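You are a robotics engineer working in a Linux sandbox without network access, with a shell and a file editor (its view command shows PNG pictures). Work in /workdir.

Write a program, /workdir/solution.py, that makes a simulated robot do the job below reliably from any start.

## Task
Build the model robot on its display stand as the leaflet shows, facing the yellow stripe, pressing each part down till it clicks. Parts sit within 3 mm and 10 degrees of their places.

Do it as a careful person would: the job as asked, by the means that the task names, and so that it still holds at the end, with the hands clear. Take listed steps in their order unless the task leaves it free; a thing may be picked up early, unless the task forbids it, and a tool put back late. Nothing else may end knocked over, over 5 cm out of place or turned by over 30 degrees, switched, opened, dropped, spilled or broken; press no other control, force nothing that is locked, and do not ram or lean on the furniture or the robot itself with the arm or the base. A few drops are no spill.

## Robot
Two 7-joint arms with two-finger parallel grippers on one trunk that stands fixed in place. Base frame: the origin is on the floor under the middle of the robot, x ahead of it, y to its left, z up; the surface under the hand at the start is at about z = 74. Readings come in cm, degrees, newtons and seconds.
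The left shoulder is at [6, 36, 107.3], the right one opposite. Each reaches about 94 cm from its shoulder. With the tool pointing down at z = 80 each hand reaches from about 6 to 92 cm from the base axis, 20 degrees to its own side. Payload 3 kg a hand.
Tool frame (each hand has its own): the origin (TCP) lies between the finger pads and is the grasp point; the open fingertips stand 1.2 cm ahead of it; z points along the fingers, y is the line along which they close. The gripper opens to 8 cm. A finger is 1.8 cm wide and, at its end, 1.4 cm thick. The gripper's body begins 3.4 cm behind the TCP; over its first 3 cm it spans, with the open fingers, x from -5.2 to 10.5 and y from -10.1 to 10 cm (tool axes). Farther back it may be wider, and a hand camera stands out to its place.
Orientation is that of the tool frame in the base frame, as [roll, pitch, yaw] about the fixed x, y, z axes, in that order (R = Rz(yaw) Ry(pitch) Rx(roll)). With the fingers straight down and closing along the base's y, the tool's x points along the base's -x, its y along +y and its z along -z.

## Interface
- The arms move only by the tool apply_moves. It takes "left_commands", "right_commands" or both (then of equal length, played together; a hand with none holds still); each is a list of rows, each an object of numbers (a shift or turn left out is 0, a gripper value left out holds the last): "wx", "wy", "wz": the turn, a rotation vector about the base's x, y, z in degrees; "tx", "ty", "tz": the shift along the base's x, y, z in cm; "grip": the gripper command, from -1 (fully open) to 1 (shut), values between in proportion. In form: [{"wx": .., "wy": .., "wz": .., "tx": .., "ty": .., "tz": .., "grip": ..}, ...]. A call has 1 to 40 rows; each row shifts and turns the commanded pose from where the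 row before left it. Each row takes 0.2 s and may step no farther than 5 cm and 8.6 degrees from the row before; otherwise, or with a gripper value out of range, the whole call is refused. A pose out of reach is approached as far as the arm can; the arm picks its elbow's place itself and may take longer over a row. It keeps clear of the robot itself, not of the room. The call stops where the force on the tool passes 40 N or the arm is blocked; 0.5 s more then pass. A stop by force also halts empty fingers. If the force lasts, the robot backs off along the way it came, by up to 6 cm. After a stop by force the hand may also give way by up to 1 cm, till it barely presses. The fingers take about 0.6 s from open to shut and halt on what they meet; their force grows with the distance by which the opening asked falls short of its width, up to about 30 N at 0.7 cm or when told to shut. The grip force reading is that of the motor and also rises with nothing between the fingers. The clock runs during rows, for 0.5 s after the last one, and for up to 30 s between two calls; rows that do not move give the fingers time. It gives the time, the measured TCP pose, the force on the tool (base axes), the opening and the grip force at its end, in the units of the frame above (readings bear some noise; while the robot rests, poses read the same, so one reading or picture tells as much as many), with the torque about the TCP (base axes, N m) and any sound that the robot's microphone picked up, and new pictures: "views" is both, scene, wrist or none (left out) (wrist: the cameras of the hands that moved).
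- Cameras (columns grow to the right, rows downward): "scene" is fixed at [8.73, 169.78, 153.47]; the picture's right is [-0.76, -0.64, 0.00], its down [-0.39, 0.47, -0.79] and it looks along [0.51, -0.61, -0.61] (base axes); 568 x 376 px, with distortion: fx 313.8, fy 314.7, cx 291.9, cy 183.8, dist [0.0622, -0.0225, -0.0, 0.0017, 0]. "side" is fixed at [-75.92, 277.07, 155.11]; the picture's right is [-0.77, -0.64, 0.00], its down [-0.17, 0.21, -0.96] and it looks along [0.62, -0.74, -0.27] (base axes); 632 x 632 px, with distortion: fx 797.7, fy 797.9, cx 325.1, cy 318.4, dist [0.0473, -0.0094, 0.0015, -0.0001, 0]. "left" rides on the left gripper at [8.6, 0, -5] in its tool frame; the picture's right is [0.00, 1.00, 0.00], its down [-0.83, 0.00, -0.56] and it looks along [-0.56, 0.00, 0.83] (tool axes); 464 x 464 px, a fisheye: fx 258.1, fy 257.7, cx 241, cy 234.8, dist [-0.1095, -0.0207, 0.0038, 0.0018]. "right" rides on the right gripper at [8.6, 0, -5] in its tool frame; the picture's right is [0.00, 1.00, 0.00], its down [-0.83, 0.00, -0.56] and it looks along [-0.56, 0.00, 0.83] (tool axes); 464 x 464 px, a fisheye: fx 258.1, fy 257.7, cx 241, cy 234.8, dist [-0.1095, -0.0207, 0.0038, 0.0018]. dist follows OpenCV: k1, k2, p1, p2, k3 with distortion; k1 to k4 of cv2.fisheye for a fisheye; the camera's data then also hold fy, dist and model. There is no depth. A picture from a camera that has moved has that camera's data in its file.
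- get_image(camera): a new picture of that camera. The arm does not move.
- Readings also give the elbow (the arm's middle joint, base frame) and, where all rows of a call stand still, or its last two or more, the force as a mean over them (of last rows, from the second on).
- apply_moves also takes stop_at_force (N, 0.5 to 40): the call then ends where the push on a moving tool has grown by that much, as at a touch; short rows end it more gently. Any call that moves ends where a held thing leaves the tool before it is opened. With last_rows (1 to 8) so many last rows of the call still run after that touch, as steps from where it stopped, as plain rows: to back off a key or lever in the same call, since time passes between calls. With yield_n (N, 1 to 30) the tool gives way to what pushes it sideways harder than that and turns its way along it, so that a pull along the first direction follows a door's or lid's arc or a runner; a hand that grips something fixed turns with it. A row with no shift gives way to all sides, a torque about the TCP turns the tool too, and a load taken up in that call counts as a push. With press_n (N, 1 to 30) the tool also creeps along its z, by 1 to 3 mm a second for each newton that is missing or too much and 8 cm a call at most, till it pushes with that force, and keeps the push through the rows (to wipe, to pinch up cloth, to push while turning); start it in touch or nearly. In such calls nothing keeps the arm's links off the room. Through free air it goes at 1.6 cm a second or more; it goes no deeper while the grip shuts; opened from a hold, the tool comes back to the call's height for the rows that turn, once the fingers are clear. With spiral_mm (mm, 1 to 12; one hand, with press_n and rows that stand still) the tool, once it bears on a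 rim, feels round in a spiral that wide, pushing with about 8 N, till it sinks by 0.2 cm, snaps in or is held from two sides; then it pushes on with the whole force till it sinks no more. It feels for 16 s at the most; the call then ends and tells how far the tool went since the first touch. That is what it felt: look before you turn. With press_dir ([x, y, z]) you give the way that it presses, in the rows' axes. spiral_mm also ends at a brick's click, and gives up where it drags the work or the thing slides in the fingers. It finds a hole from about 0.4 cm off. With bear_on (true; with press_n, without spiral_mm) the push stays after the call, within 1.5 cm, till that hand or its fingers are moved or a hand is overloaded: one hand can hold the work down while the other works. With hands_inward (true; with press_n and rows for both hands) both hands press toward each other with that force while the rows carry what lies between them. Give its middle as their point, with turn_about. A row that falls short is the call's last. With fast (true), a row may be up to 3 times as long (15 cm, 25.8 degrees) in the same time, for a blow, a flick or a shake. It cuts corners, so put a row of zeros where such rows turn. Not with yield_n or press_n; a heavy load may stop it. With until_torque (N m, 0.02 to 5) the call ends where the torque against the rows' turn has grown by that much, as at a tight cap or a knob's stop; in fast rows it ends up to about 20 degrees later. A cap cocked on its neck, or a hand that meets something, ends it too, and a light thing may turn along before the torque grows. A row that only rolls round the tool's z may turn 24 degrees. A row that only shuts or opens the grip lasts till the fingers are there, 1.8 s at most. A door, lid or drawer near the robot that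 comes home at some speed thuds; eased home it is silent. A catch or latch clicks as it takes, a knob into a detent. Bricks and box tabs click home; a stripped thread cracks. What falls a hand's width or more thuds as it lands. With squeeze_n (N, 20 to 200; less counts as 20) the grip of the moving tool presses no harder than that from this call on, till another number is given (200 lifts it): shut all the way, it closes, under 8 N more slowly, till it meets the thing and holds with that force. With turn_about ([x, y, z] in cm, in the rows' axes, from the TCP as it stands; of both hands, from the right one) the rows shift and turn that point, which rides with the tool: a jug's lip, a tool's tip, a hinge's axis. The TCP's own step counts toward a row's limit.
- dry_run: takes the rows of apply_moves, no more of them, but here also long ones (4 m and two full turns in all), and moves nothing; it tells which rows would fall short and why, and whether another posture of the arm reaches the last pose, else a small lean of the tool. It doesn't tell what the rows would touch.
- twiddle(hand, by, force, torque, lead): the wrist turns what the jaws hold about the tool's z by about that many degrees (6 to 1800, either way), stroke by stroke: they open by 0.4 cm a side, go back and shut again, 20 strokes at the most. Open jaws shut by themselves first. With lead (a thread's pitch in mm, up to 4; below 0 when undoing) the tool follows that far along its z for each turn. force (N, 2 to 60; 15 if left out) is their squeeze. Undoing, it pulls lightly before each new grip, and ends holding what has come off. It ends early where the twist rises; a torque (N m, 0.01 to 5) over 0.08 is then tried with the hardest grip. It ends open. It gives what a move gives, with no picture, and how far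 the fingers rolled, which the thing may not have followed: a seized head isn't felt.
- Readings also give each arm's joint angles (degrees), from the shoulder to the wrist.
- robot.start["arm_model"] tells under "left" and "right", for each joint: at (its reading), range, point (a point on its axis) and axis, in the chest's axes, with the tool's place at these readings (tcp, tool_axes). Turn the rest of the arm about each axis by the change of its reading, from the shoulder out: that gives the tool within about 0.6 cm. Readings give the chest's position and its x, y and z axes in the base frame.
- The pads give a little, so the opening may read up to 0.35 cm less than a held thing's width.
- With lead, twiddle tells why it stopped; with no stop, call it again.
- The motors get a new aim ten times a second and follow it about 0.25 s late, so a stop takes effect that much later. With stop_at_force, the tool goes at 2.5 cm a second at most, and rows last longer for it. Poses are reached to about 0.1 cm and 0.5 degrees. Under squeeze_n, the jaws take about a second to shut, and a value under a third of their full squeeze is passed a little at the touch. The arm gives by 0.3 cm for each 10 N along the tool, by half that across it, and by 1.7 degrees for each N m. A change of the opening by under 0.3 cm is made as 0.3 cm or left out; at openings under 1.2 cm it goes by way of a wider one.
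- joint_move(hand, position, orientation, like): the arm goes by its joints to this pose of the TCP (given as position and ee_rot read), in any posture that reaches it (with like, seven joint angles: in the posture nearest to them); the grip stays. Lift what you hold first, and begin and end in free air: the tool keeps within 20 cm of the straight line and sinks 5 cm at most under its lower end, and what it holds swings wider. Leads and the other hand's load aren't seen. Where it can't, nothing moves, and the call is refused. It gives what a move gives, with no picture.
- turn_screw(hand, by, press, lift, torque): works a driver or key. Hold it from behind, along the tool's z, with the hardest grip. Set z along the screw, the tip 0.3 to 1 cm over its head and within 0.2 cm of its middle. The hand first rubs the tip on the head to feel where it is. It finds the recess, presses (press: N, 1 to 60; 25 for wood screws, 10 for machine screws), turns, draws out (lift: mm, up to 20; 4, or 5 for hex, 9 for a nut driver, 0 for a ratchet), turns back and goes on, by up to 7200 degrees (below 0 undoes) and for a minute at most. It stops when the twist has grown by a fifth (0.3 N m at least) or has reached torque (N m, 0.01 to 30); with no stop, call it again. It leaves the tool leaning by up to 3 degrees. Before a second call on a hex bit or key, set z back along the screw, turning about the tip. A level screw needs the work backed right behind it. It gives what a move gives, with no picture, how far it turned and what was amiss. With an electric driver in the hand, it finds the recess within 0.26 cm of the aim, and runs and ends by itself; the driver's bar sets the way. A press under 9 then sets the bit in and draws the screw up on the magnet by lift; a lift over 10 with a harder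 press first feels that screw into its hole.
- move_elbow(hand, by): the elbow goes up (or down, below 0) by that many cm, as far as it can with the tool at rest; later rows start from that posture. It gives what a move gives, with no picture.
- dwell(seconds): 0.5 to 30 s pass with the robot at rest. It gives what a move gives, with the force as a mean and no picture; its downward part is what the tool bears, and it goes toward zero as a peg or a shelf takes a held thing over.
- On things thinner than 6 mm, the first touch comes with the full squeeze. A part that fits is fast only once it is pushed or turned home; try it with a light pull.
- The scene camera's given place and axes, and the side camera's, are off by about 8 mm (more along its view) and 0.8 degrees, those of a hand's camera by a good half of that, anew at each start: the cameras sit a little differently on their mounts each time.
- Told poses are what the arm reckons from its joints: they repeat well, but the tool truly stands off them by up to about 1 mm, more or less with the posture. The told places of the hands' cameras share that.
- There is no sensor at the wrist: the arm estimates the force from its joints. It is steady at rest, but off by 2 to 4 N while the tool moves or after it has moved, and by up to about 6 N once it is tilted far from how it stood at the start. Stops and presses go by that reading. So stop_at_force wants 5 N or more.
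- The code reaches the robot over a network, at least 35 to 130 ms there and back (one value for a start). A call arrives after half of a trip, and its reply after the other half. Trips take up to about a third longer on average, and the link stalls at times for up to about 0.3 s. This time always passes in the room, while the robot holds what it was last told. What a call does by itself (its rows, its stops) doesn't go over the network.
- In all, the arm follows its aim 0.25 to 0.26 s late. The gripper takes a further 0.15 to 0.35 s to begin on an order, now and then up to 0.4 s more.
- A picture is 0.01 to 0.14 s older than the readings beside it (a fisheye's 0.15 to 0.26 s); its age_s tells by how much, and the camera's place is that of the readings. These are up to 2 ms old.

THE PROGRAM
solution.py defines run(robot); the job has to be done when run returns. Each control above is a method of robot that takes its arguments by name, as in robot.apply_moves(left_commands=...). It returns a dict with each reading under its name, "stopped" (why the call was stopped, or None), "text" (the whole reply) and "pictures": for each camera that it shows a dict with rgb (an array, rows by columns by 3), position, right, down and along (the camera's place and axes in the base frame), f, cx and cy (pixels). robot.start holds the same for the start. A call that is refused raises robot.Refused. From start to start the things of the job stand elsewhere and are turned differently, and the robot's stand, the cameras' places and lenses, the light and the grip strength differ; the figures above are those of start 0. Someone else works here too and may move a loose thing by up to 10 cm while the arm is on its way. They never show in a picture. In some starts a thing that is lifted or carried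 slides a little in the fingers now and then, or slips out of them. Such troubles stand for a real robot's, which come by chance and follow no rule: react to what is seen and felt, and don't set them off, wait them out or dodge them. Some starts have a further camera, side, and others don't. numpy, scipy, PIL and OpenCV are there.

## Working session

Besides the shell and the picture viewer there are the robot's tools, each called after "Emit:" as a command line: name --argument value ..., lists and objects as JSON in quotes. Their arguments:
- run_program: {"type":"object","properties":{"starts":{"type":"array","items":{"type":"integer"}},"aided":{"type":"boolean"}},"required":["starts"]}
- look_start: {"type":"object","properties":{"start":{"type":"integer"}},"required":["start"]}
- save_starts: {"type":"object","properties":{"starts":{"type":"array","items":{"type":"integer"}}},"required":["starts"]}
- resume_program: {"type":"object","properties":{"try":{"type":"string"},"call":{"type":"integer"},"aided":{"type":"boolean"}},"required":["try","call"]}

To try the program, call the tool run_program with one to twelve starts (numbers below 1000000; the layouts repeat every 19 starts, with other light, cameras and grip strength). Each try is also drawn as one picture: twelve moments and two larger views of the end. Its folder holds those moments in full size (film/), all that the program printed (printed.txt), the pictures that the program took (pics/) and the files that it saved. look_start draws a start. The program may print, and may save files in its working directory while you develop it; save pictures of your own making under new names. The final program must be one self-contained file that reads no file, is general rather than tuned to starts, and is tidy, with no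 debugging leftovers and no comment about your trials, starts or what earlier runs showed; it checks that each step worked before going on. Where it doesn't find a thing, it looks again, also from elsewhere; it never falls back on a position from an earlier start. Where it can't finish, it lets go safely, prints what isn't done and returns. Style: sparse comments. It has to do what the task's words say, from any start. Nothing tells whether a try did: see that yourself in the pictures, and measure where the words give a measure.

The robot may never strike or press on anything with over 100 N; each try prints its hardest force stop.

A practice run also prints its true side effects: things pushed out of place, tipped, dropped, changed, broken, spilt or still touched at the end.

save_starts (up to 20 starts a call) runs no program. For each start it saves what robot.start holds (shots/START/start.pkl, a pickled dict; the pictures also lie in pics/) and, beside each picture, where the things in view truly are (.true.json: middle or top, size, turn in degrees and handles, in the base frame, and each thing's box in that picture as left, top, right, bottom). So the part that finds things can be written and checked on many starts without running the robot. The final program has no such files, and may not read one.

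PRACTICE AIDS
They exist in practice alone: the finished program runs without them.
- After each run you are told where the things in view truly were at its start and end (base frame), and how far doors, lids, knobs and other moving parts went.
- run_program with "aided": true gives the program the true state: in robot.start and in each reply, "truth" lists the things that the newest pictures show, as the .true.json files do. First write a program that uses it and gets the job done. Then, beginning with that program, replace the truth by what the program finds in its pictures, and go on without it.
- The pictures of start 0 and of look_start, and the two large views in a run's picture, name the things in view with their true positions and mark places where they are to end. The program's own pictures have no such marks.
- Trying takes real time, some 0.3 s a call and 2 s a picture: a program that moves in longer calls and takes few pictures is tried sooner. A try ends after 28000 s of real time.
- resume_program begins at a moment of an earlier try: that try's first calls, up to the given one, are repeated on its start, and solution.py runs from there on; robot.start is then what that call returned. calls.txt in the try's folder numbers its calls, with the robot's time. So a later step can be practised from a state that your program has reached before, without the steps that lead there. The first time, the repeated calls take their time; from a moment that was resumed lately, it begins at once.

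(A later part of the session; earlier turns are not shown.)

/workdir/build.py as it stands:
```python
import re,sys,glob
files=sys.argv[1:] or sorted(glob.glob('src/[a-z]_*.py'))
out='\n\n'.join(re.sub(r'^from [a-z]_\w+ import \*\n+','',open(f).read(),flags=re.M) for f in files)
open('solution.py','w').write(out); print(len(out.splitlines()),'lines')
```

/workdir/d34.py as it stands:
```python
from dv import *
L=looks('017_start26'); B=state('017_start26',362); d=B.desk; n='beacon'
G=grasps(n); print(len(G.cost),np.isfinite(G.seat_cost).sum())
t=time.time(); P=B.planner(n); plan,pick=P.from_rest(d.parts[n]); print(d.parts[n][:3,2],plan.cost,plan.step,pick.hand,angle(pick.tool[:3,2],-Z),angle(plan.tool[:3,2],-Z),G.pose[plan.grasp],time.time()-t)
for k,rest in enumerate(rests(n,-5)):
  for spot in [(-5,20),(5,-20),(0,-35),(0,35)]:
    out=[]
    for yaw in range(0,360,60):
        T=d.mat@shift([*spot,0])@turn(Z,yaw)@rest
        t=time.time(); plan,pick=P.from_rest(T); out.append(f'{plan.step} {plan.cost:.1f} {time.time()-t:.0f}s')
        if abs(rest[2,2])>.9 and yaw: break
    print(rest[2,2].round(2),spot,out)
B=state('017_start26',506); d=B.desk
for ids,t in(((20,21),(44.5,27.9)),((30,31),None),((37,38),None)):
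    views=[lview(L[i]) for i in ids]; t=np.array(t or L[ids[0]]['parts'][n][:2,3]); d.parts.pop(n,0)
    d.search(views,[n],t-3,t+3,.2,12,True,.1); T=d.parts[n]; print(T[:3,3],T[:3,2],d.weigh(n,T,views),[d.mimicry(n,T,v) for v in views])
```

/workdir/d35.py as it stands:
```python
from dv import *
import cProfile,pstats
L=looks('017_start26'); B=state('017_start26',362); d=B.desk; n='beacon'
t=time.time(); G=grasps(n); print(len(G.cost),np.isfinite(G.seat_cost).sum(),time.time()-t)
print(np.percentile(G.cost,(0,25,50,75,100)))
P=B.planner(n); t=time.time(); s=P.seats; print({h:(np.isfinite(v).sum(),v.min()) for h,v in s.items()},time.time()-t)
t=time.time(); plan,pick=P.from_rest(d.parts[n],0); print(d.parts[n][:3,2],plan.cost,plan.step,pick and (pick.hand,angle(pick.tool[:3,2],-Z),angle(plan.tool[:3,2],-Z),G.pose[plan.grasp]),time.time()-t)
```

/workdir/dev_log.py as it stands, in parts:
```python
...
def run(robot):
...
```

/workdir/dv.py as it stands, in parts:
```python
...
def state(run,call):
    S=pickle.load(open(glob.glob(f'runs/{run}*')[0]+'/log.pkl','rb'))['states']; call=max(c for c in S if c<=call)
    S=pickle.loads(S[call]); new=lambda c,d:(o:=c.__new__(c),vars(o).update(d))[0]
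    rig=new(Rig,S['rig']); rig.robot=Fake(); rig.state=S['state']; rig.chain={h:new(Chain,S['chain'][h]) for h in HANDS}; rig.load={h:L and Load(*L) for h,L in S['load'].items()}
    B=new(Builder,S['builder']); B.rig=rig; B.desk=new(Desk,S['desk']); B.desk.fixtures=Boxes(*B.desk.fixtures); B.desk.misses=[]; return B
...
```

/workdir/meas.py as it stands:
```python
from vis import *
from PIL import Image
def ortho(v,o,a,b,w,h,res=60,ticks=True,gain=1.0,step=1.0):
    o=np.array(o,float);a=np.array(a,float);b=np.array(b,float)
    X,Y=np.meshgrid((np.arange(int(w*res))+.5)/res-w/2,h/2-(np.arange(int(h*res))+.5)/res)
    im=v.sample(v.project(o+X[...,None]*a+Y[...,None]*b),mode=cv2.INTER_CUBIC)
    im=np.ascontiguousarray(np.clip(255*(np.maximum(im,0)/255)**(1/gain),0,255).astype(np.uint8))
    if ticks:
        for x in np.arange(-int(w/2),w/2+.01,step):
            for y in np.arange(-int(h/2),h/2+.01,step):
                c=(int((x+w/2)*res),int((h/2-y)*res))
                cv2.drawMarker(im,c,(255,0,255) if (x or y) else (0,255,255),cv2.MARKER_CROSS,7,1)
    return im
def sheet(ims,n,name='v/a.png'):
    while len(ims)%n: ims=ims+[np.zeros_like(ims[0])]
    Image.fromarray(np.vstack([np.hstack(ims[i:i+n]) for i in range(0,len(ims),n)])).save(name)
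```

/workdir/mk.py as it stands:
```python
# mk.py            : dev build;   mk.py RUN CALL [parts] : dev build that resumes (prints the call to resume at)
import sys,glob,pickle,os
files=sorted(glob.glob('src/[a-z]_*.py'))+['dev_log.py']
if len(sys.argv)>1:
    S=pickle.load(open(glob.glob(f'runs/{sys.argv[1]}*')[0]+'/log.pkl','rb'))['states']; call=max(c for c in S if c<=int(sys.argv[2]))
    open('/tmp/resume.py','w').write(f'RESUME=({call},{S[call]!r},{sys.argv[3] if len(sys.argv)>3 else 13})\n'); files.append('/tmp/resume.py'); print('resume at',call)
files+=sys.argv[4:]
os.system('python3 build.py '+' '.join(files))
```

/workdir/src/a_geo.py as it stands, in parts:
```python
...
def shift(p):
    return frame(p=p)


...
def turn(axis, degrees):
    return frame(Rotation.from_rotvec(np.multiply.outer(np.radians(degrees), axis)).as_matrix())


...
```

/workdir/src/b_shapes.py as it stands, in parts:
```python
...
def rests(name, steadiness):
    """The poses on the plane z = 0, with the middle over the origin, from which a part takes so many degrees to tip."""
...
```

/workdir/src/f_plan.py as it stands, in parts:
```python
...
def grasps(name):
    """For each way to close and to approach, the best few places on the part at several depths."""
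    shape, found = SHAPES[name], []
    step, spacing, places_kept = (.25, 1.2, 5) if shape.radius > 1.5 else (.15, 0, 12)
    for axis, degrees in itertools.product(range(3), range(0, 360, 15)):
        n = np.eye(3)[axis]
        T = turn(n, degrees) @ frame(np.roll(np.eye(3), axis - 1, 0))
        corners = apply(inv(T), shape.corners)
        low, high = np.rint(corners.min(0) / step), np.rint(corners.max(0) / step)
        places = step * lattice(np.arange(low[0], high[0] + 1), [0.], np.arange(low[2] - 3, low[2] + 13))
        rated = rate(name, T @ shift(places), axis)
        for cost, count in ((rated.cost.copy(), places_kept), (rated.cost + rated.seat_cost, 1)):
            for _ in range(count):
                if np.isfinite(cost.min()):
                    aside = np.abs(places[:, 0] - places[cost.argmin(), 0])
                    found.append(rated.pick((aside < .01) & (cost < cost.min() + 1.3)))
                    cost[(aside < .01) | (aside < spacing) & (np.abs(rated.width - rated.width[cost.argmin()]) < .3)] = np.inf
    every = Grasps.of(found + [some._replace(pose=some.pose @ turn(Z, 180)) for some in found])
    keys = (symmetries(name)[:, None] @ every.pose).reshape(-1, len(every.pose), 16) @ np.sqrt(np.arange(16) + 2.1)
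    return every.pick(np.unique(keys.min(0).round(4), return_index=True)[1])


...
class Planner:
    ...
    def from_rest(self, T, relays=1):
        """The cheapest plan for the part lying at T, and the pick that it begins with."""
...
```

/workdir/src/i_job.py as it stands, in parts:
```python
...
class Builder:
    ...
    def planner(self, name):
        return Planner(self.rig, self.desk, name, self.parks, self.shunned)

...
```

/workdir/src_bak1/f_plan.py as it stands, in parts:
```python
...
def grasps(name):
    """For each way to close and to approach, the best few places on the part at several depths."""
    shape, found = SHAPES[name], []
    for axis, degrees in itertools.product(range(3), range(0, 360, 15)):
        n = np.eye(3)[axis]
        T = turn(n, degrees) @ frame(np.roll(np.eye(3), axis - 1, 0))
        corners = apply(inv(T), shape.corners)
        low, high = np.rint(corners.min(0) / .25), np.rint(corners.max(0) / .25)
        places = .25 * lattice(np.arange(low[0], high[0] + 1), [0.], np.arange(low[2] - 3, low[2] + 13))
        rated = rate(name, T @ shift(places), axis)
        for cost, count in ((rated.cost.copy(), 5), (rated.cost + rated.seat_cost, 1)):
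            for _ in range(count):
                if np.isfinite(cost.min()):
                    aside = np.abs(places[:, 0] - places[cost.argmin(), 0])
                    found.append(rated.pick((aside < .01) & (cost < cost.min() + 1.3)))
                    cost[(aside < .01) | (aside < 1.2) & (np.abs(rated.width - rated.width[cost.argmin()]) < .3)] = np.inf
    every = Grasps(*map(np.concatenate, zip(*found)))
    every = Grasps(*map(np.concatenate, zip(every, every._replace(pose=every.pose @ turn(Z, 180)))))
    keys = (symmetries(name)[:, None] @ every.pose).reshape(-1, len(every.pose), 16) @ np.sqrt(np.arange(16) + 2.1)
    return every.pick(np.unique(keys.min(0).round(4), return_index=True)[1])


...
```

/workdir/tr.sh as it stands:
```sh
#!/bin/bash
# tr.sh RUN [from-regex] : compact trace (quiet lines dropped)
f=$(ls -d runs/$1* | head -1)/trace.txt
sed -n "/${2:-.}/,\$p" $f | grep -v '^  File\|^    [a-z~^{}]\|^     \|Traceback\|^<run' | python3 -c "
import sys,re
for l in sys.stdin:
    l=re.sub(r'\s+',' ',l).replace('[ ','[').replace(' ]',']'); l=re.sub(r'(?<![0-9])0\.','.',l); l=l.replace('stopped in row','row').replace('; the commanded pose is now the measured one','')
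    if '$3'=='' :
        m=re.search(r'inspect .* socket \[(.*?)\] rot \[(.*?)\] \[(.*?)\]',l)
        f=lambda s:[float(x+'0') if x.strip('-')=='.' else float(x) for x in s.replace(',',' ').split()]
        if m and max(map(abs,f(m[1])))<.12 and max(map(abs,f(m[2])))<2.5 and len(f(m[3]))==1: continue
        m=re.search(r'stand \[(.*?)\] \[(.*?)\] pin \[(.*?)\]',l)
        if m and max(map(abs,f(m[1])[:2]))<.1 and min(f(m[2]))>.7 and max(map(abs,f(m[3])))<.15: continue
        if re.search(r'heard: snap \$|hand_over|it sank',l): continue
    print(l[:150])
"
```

```bash
cd /workdir; export OMP_NUM_THREADS=1; python3 - <<'E'
def sub(f,a,b):
    s=open(f).read(); assert s.count(a)==1,(f,a,s.count(a)); open(f,'w').write(s.replace(a,b))
f='src/f_plan.py'
sub(f,"""    step, spacing, places_kept = (.25, 1.2, 5) if shape.radius > 1.5 else (.15, 0, 12)
""","""    spacing = 1.2 if shape.radius > 1.5 else 0
""")
sub(f,"""np.rint(corners.min(0) / step), np.rint(corners.max(0) / step)
        places = step * lattice""","""np.rint(corners.min(0) / .25), np.rint(corners.max(0) / .25)
        places = .25 * lattice""")
sub(f,"((rated.cost.copy(), places_kept),","((rated.cost.copy(), 5 if spacing else 8),")
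E
timeout 200 python3 -u d35.py; sed -i 's/for spot in \[(-5,20),(5,-20),(0,-35),(0,35)\]/for spot in [(-5,20),(5,-35)]/; s/range(0,360,60)/range(0,360,90)/' d34.py; timeout 350 python3 -u d34.py
```

```text
1690 1539 0.17633056640625
[1.45 2.1  2.46 2.86 4.37]
{'left': (np.int64(112), np.float64(2.342300758463458)), 'right': (np.int64(112), np.float64(2.343693260048633))} 2.5776431560516357
[-0.05 -1.   -0.  ] 12.388789104676176 seat ('right', np.float64(15.393801576088604), np.float64(75.02893742275536), array([[ 0.  ,  1.  ,  0.  ,  0.  ],
       [ 0.26,  0.  ,  0.97, -0.95],
       [ 0.97,  0.  , -0.26,  1.29],
       [ 0.  ,  0.  ,  0.  ,  1.  ]])) 1.0173475742340088
1690 1539
[-0.05 -1.   -0.  ] 12.388789104676176 seat right 15.393801576088604 75.02893742275536 [[ 0.    1.    0.    0.  ]
 [ 0.26  0.    0.97 -0.95]
 [ 0.97  0.   -0.26  1.29]
 [ 0.    0.    0.    1.  ]] 3.64847731590271
-0.03 (-5, 20) ['seat 12.5 1s', 'seat 12.5 1s', 'seat 12.5 1s', 'seat 12.5 1s']
-0.03 (5, -35) ['lay 24.1 14s', 'None inf 1s', 'lay 24.4 14s', 'None inf 1s']
-0.44 (-5, 20) ['pass 13.0 4s', 'pass 13.1 4s', 'pass 13.0 4s', 'pass 13.0 4s']
-0.44 (5, -35) ['None inf 1s', 'pass 13.7 2s', 'None inf 1s', 'pass 15.4 2s']
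-0.77 (-5, 20) ['pass 13.1 7s', 'pass 13.1 7s', 'pass 13.2 6s', 'pass 13.2 6s']
-0.77 (5, -35) ['pass 15.4 2s', 'lay 25.9 32s', 'pass 13.4 6s', 'lay 27.6 133s']
1.0 (-5, 20) ['seat 2.7 3s', 'seat 2.7 3s']
1.0 (5, -35) ['seat 4.7 1s', 'seat 4.7 1s']
```

```bash
cd /workdir; export OMP_NUM_THREADS=1; cat > d35.py <<'E'
from dv import *
import cProfile,pstats
B=state('017_start26',362); d=B.desk; n='beacon'
P=B.planner(n); s=P.seats
T=d.mat@shift([5,-35,0])@turn(Z,90)@rests(n,-5)[2]
cProfile.run('plan,pick=P.from_rest(T)','/tmp/p'); print(plan.step,plan.cost)
pstats.Stats('/tmp/p').sort_stats('cumtime').print_stats(16)
E
timeout 300 python3 -u d35.py | cut -c1-130 | tail -24
```

```text
         6562727 function calls (6562719 primitive calls) in 35.372 seconds

   Ordered by: cumulative time
   List reduced from 221 to 16 due to restriction <16>

   ncalls  tottime  percall  cumtime  percall filename:lineno(function)
        1    0.000    0.000   35.376   35.376 {built-in method builtins.exec}
        1    0.000    0.000   35.376   35.376 <string>:1(<module>)
      9/1    0.002    0.000   35.376   35.376 /workdir/src/f_plan.py:232(from_rest)
        2    0.002    0.001   34.094   17.047 /workdir/src/f_plan.py:355(relay)
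     1389   10.310    0.007   20.889    0.015 /workdir/src/d_arm.py:84(gaps)
       18    0.103    0.006   18.429    1.024 /workdir/src/f_plan.py:270(handover)
       36    0.040    0.001   16.817    0.467 /workdir/src/f_plan.py:166(strain)
       36    0.036    0.001   16.791    0.466 /workdir/src/f_plan.py:218(best_turned)
       66    0.050    0.001   16.317    0.247 /workdir/src/f_plan.py:292(meeting)
      442    0.004    0.000   12.728    0.029 /workdir/src/f_plan.py:156(arm)
      442    1.880    0.004   12.448    0.028 /workdir/src/d_arm.py:28(inverse)
    16354    4.545    0.000    5.515    0.000 /workdir/src/d_arm.py:17(forward)
    74754    3.194    0.000    3.194    0.000 {method 'reduce' of 'numpy.ufunc' objects}
     4439    0.609    0.000    3.090    0.001 /workdir/src/a_geo.py:48(unit)
     5526    0.013    0.000    2.491    0.000 /workdir/src/a_geo.py:44(norm)
```

```bash
cd /workdir; export OMP_NUM_THREADS=1; (head -2 d34.py; tail -4 d34.py) > d35.py; timeout 300 python3 -u d35.py; python3 mk.py 015_start26 362
```

```text
[44.71 28.06 76.68] [-0.23 -0.18 -0.96] Likeness(quality=np.float64(0.507046948013956), size=np.float64(2.1193207336551714)) [np.float64(0.0), np.float64(0.0)]
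[53.28  1.73 78.16] [-0.02 -0.03 -1.  ] Likeness(quality=np.float64(0.3708064499152346), size=np.float64(1.7154570398987072)) [np.float64(0.5), np.float64(0.0)]
[52.09  1.69 76.24] [0.13 0.04 0.99] Likeness(quality=np.float64(0.30396359203631895), size=np.float64(1.4654197564803055)) [np.float64(0.0), np.float64(0.5)]
2240 lines
resume at 362
```

Emit:
resume_program --try "015_start26" --call 362 --aided true

```text
start 26: the program ran to its end; ended at 1501 s after 486 calls; force stops 0; side effects: none; picture: runs/018_start26/film.png
truly, at the start (base frame, cm): red trimmed leg middle [40.5, -1.4, 75.8], turned 169.0 degrees; green trimmed leg middle [54.8, -22.6, 76.3], turned 23.0 degrees; robot waist middle [61.6, 22.4, 76.0], turned 99.0 degrees; robot chest middle [43.5, 34.5, 77.3], turned 87.0 degrees; robot backpack middle [66.4, 36.1, 75.8], turned 40.0 degrees; red trimmed arm middle [43.3, 8.2, 76.7], turned -139.0 degrees; red shoulder guard middle [52.7, 31.6, 75.6], turned -13.0 degrees; green trimmed arm middle [41.9, -10.7, 75.9], turned 170.0 degrees; green shoulder guard middle [50.8, -13.8, 75.6], turned -79.0 degrees; robot head middle [44.2, -39.8, 76.4], turned 56.0 degrees; yellow beacon middle [43.6, -26.5, 75.5], turned -1.0 degrees; robot shield middle [56.1, -37.3, 75.9], turned 6.0 degrees; robot mallet middle [64.0, -25.0, 75.6], turned -93.0 degrees; display stand middle [57.0, 0.0, 75.8], turned -90.0 degrees; blue craft board middle [53.5, 0.0, 76.2], turned -90.0 degrees; robot leaflet middle [77.9, -23.0, 87.3], turned -90.0 degrees
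truly, at the end (base frame, cm): red trimmed leg middle [56.9, 2.6, 80.0], turned -88.0 degrees; green trimmed leg middle [57.1, -2.0, 80.0], turned -88.0 degrees; robot waist middle [57.5, 0.3, 84.2], turned -88.0 degrees; robot chest middle [58.4, 0.3, 87.3], turned -89.0 degrees; robot backpack middle [60.4, 0.4, 88.3], turned -88.0 degrees; red trimmed arm middle [55.4, 5.0, 86.1], turned -89.0 degrees; red shoulder guard middle [57.5, 5.6, 89.5], turned -89.0 degrees; green trimmed arm middle [55.5, -4.4, 86.1], turned -89.0 degrees; green shoulder guard middle [57.7, -5.0, 89.5], turned -89.0 degrees; robot head middle [57.6, 0.3, 90.7], turned -88.0 degrees; yellow beacon middle [57.6, 0.3, 92.7], turned 163.0 degrees; robot shield middle [52.6, -5.3, 84.5], turned -88.0 degrees; robot mallet middle [52.8, 5.7, 87.3], turned -89.0 degrees; wind-up radio crank middle [58.5, 55.6, 83.9], turned to -0.0 degrees (shut 0.0, open 360.0); spares drawer middle [53.1, -70.4, 102.4], slid to 0.0 (shut 0.0, open 9.5); washers drawer middle [53.1, -70.4, 108.3], slid to 0.0 (shut 0.0, open 9.5)
truly, parts that move: calculator plus button slides from 0 (shut) to 2 (open) mm: -0 at the start, -0 to -0 on the way, -0 at the end; wind-up radio crank turns from 0 (shut) to 360 (open) degrees: -0 at the start, -0 to -0 on the way, -0 at the end; right pencil drawer slides from 0 (shut) to 300 (open) mm: 0 at the start, 0 to 0 on the way, 0 at the end; calculator equals button slides from 0 (shut) to 2 (open) mm: -0 at the start, -0 to -0 on the way, -0 at the end; calculator minus button slides from 0 (shut) to 2 (open) mm: -0 at the start, -0 to -0 on the way, -0 at the end; left pencil drawer slides from 0 (shut) to 300 (open) mm: 0 at the start, 0 to 0 on the way, 0 at the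 end; top desk drawer slides from 0 (shut) to 364 (open) mm: 0 at the start, 0 to 0 on the way, 0 at the end; calculator zero button slides from 0 (shut) to 2 (open) mm: -0 at the start, -0 to -0 on the way, -0 at the end
built 13 calls 848 pictures 55 cpu 145 min 20
```

```bash
cd /workdir; ./tr.sh 018 . v | cut -c1-150 | grep -v 'inspect\|stand \['; grep rungs runs/018_start26/trace.txt | cut -c1-700
```

```text
[362] BEACON t 715 cpu 0 
[365] reposture left 135 -> 0 
[372] search [0, 1] beacon missing [] best .99 off {'beacon': .1} 1s 
[380] seized right close x [.26 .97 1.25] [-.3 -1. .] w 1.6 1.41 like [.96] 
[382] plan right seat 10.5 tilt 91 2s 
[408] bear 4 at [. -.04 .08] F [-. -2. 5.] n 18 
[416] heard: snap 
[416] bear 30 at [.02 .02 -.05] F [-2. -3. 13.] snap n 8 
[416] rungs -.00|-1,-2,5 ; -.01|-1,-2,7 ; -.01|-1,-2,7 ; -.03|-2,-2,8 ; -.03|-2,-2,8 ; -.09|-3,-2,11 ; -.09|-2,-2,11 ; -.14|-2,-3,13 
[419] GREEN GUARD t 793 cpu 10 
[426] search [6, 7] green guard missing [] best 1.17 off {'green guard': .1} 1s 
[436] seized right close y [. -. 2.] [. -. -1.] w 2.94 2.89 like [1.2] 
[438] plan right seat 1.5 tilt 1 4s 
[444] brace -1.0 [-6.15 .65 14.36] [.7 -.7 -.3] 1.1 look 10 off 10 
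[463] bear 4 at [-.06 .04 .19] F [-1. -2. 7.] n 12 
[473] heard: snap 
[473] bear 30 at [-.07 .03 .07] F [-4. -2. 18.] snap n 7 
[473] rungs .00|-0,-1,7 -.08|0,-0,0 ; -.00|-0,-1,7 -.09|0,-0,3 ; -.01|0,-0,8 -.10|-0,-0,5 ; -.02|0,-1,10 -.10|0,-0,6 ; -.03|-1,-1,12 -.11|0,-0,8 ; -.0
[478] RED GUARD t 886 cpu 23 
[487] search [13, 14] red guard missing [] best 1.25 off {'red guard': .1} 1s 
[494] seized left close y [. -. 2.] [-. . -1.] w 2.94 2.92 like [1.24] 
[496] plan left seat 1.5 tilt 0 4s 
[502] brace -1.0 [6.43 . 15.3] [-1. . -.3] 1.1 look 17 off 17 
[519] bear 4 at [.09 .04 .2] F [. 1. 5.] n 10 
[530] heard: snap 
[530] bear 30 at [.07 .04 .1] F [-3. 3. 19.] snap n 8 
[530] rungs .00|-0,2,7 -.13|2,0,2 ; -.01|0,2,8 -.22|2,1,2 ; -.01|0,2,8 -.24|2,1,5 ; -.01|-2,3,11 -.25|2,1,8 ; -.02|-2,2,14 -.25|2,1,8 ; -.02|-2,2,16 -
[535] SHIELD t 971 cpu 37 
[544] search [20, 21] shield missing [] best 1.26 off {'shield': .1} 2s 
[552] seized right close z [. .5 .69] [-. -1. .] w 1.38 1.33 like [1.21] 
[554] plan right lay 21.8 tilt 1 7s 
[554] lay 
[558] STOP row 10 (right hand): the force on the tool changed by as much as was asked; the commanded pose now 
[567] search [25, 26] shield missing [] best 1.09 off {'shield': .1} 2s 
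[574] seized right close x [. .5 .5] [-. -1. .] w 1.54 1.55 like [1.18] 
[576] plan right pass 12.1 tilt 45 3s 
[576] hand_over 
[590] seized left close y [-. -1.3 3.5] [. . -1.] w .4 .41 like [.79] 
[597] reposture right 28 -> 1 
[597] plan left seat 5.6 tilt 1 2s 
[604] brace 1.0 [7.59 -2.79 5.4] [-1. .3 -.2] 2.9 look 34 off 5 
[621] bear 4 at [.02 . .63] F [1. 2. 5.] n 8 
[623] bear 5 at [.03 .01 .64] F [. 2. 8.] n 2 
[636] bear 4 at [.08 .03 .69] F [. 1. 6.] n 9 
[636] bear 5 at [.08 .03 .69] F [. 1. 6.] n 0 
[648] bear 4 at [.11 .05 .67] F [. . 6.] n 9 
[648] bear 5 at [.11 .05 .67] F [. . 6.] n 0 
[660] bear 4 at [-.06 .09 .66] F [-1. . 5.] n 10 
[661] bear 5 at [-.05 .09 .65] F [-1. 1. 7.] n 1 
[681] bear 4 at [-.01 -.01 .12] F [. -1. 5.] n 16 
[696] heard: snap, pop 
[696] bear 30 at [.18 -.1 .15] F [-7. 2. 21.] snap, pop n 12 
[696] rungs -.00|0,-2,5 .11|-1,-1,0 ; -.00|0,-2,5 .22|-0,-0,0 ; .00|0,-2,5 .26|0,0,-2 ; .01|-0,-2,5 .27|0,-0,-4 ; .04|-0,-1,6 .36|-0,0,-7 ; .07|-1,-3,
[701] poke 
[719] bear 4 at [.08 .04 18.91] F [-. . 6.] n 10 
[727] heard: snap 
[727] bear 30 at [.15 .14 18.77] F [-3. 2. 18.] snap n 8 
[727] rungs -.01|0,-0,7 ; -.02|-0,0,9 ; -.02|-0,0,10 ; -.03|-0,0,12 ; -.05|0,0,13 ; -.08|0,0,15 ; -.09|0,0,16 ; -.14|-3,2,18 
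[729] MALLET t 1247 cpu 73 
[738] search [38, 39] mallet missing [] best .92 off {'mallet': .1} 1s 
[746] seized right close z [1. . 2.79] [-1. . -.] w 5.57 5.51 like [.9] 
[748] plan right lay 19.1 tilt 2 14s 
[748] lay 
[761] search [43, 44] mallet missing [] best 1.01 off {'mallet': .1} 1s 
[770] seized left close y [1. -. .75] [-1. . .] w 1.36 1.33 like [.92] 
[772] plan left pass 8.3 tilt 45 8s 
[772] hand_over 
[777] no way right [52.19 21.6 86.93] 1s 
[787] seized right close x [. -.09 5.15] [. .3 -1.] w 1.56 1.59 like [.92] 
[794] reposture left 59 -> 0 
[794] plan right seat 2.6 tilt 16 8s 
[800] brace 1.0 [-6.79 -3.37 5.52] [1. -.3 -.2] 1.7 look 52 off 4 
[823] bear 4 at [-.01 .02 .12] F [-3. -1. 5.] n 17 
[838] heard: snap 
[838] bear 30 at [-.07 .04 .1] F [-4. -2. 20.] snap n 12 
[838] rungs .00|-2,-1,5 .09|-1,-0,-0 ; .00|-3,-1,6 .19|-0,-1,-1 ; .00|-3,-1,6 .23|0,-1,-3 ; .00|-3,-1,6 .29|0,-1,-5 ; .03|-3,-1,6 .35|1,-1,-8 ; .05|-3
[848] reposture right 22 -> 1 
[416]       rungs -0.00|-1,-2,5 ; -0.01|-1,-2,7 ; -0.01|-1,-2,7 ; -0.03|-2,-2,8 ; -0.03|-2,-2,8 ; -0.09|-3,-2,11 ; -0.09|-2,-2,11 ; -0.14|-2,-3,13
[473]       rungs 0.00|-0,-1,7 -0.08|0,-0,0 ; -0.00|-0,-1,7 -0.09|0,-0,3 ; -0.01|0,-0,8 -0.10|-0,-0,5 ; -0.02|0,-1,10 -0.10|0,-0,6 ; -0.03|-1,-1,12 -0.11|0,-0,8 ; -0.04|-1,-1,14 -0.12|0,0,10 ; -0.12|-4,-2,18 -0.13|-0,0,12
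[530]       rungs 0.00|-0,2,7 -0.13|2,0,2 ; -0.01|0,2,8 -0.22|2,1,2 ; -0.01|0,2,8 -0.24|2,1,5 ; -0.01|-2,3,11 -0.25|2,1,8 ; -0.02|-2,2,14 -0.25|2,1,8 ; -0.02|-2,2,16 -0.29|0,0,12 ; 0.00|-2,3,18 -0.29|-0,0,12 ; -0.10|-3,3,19 -0.29|-0,1,14
[696]       rungs -0.00|0,-2,5 0.11|-1,-1,0 ; -0.00|0,-2,5 0.22|-0,-0,0 ; 0.00|0,-2,5 0.26|0,0,-2 ; 0.01|-0,-2,5 0.27|0,-0,-4 ; 0.04|-0,-1,6 0.36|-0,0,-7 ; 0.07|-1,-3,8 0.41|1,0,-12 ; 0.04|-1,-1,10 0.42|1,0,-14 ; 0.06|-2,-1,13 0.52|3,2,-17 ; 0.04|-3,-1,16 0.53|3,0,-19 ; 0.00|-3,1,18 0.52|3,0,-22 ; 0.04|-4,1,19 0.59|3,-1,-25 ; 0.02|-7,2,21 0.81|4,-2,-23
[727]       rungs -0.01|0,-0,7 ; -0.02|-0,0,9 ; -0.02|-0,0,10 ; -0.03|-0,0,12 ; -0.05|0,0,13 ; -0.08|0,0,15 ; -0.09|0,0,16 ; -0.14|-3,2,18
[838]       rungs 0.00|-2,-1,5 0.09|-1,-0,-0 ; 0.00|-3,-1,6 0.19|-0,-1,-1 ; 0.00|-3,-1,6 0.23|0,-1,-3 ; 0.00|-3,-1,6 0.29|0,-1,-5 ; 0.03|-3,-1,6 0.35|1,-1,-8 ; 0.05|-3,-1,7 0.39|1,-0,-9 ; 0.05|-4,-3,10 0.41|1,-0,-14 ; 0.05|-5,-3,12 0.43|1,0,-16 ; 0.06|-2,-3,14 0.47|1,-0,-21 ; 0.13|-3,-4,18 0.58|2,0,-24 ; 0.11|-4,-4,19 0.56|2,0,-25 ; -0.02|-4,-2,20 0.54|2,0,-26
```

View /workdir/runs/018_start26/film.png

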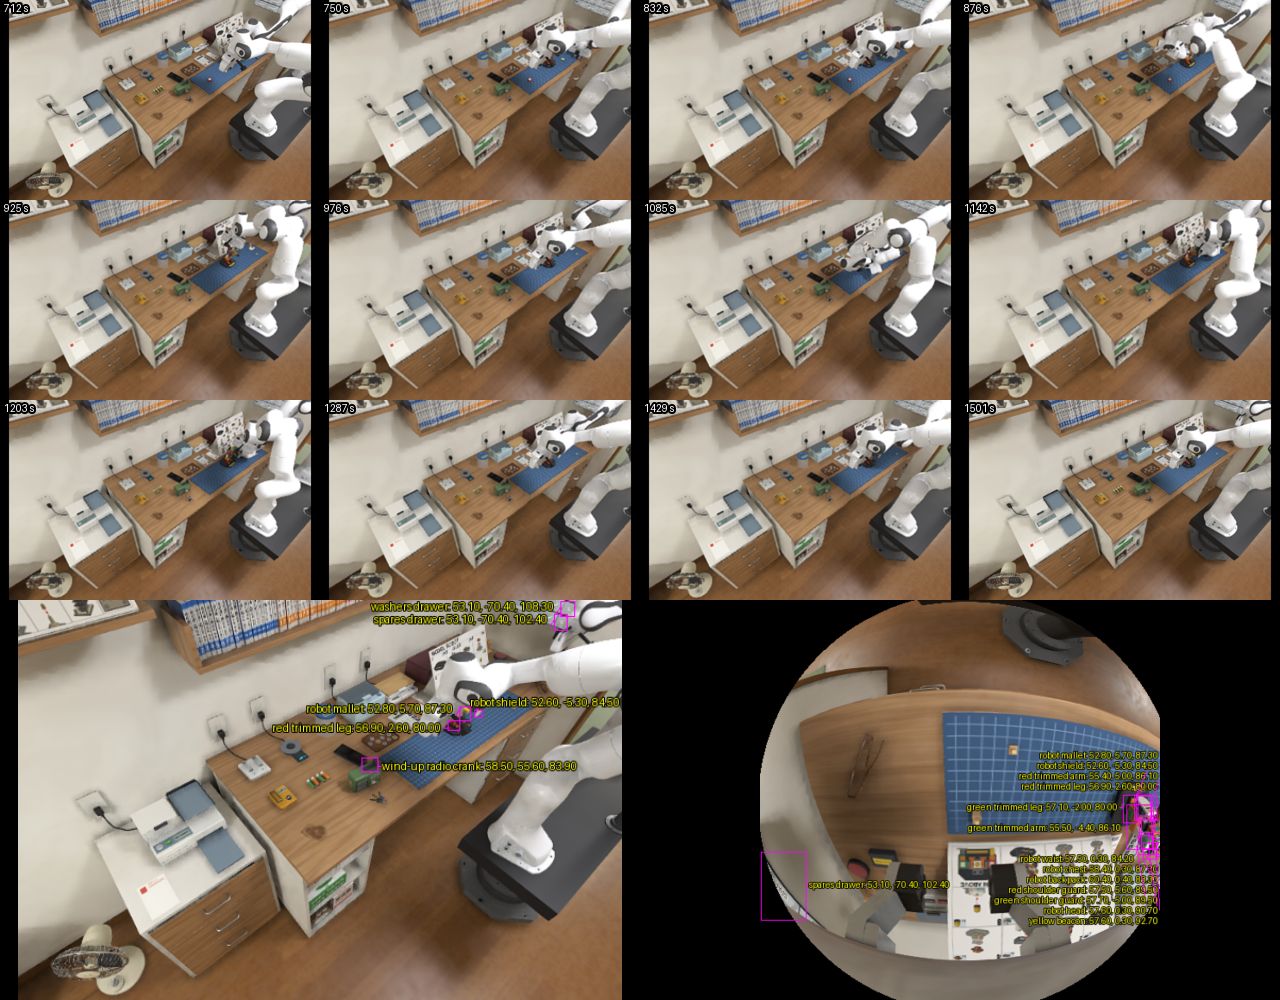

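```bash
cd /workdir; export OMP_NUM_THREADS=1; cat d20.py; python3 d20.py 018 | tail -22 | cut -c1-170; ls runs/018_start26; sed -n 335,345p runs/018_start26/calls.txt | cut -c1-250
```

```text
from dv import *
L=looks(sys.argv[1]); names=['stand']+list(SEATS); last=None
print('     ',' '.join(f'{n[:6] if " " not in n else n[0]+n.split()[1][:4]:>6}' for n in names))
for k,l in enumerate(L):
    if not l['built'] or not l['truth']: continue
    tr={NAME.get(t['name'],t['name']):t for t in l['truth']}
    row=[(f"{tr[n]['centre'][2]:.1f}"+(f"/{tr[n]['tilt']}" if tr[n].get('tilt') else '') if n in tr and n in ('stand',)+l['built'] else '') for n in names]
    if last is None or any(a and a!=b for a,b in zip(row,last)):
        print(f"{l['call']:5}",' '.join(f'{a:>6}' for a in row))
    last=[a or b for a,b in zip(row,last or row)]
       stand   gleg   rleg  waist  chest backpa   garm   rarm   head beacon  gguar  rguar shield mallet
  369          80.0   80.0   84.2   87.3   88.3   86.1   86.1   90.7                                   
  385   75.8   80.0   80.0   84.2   87.3   88.3   86.1   86.1   90.7                                   
  423   75.8   80.0   80.0   84.2   87.3   88.3   86.1   86.1   90.7   92.7                            
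  484          80.0   80.0   84.2   87.3   88.3   86.1   86.1   90.7   92.7   89.5                     
  541          80.0   80.0   84.2   87.3   88.3   86.1   86.1   90.7   92.7   89.5   89.5              
  707   75.8   80.0   80.0   84.3   87.4   88.5   86.2   86.3   90.8   92.8   89.7   89.7   84.7       
  735          80.0   80.0   84.2   87.3   88.3   86.1   86.1   90.7   92.7   89.5   89.6   84.5       
calls.txt
film
film.png
log.pkl
pics
printed.txt
solution.py
trace.txt
335 648.9 s apply_moves
336 648.9 s get_image
337 649.2 s dry_run
338 653.7 s apply_moves
339 653.8 s get_image
340 657.8 s apply_moves
341 657.9 s dry_run
342 663.5 s apply_moves
343 663.5 s get_image
344 665.1 s apply_moves
345 668.0 s apply_moves
```

```bash
cd /workdir; python3 mk.py
```

```text
2237 lines
```

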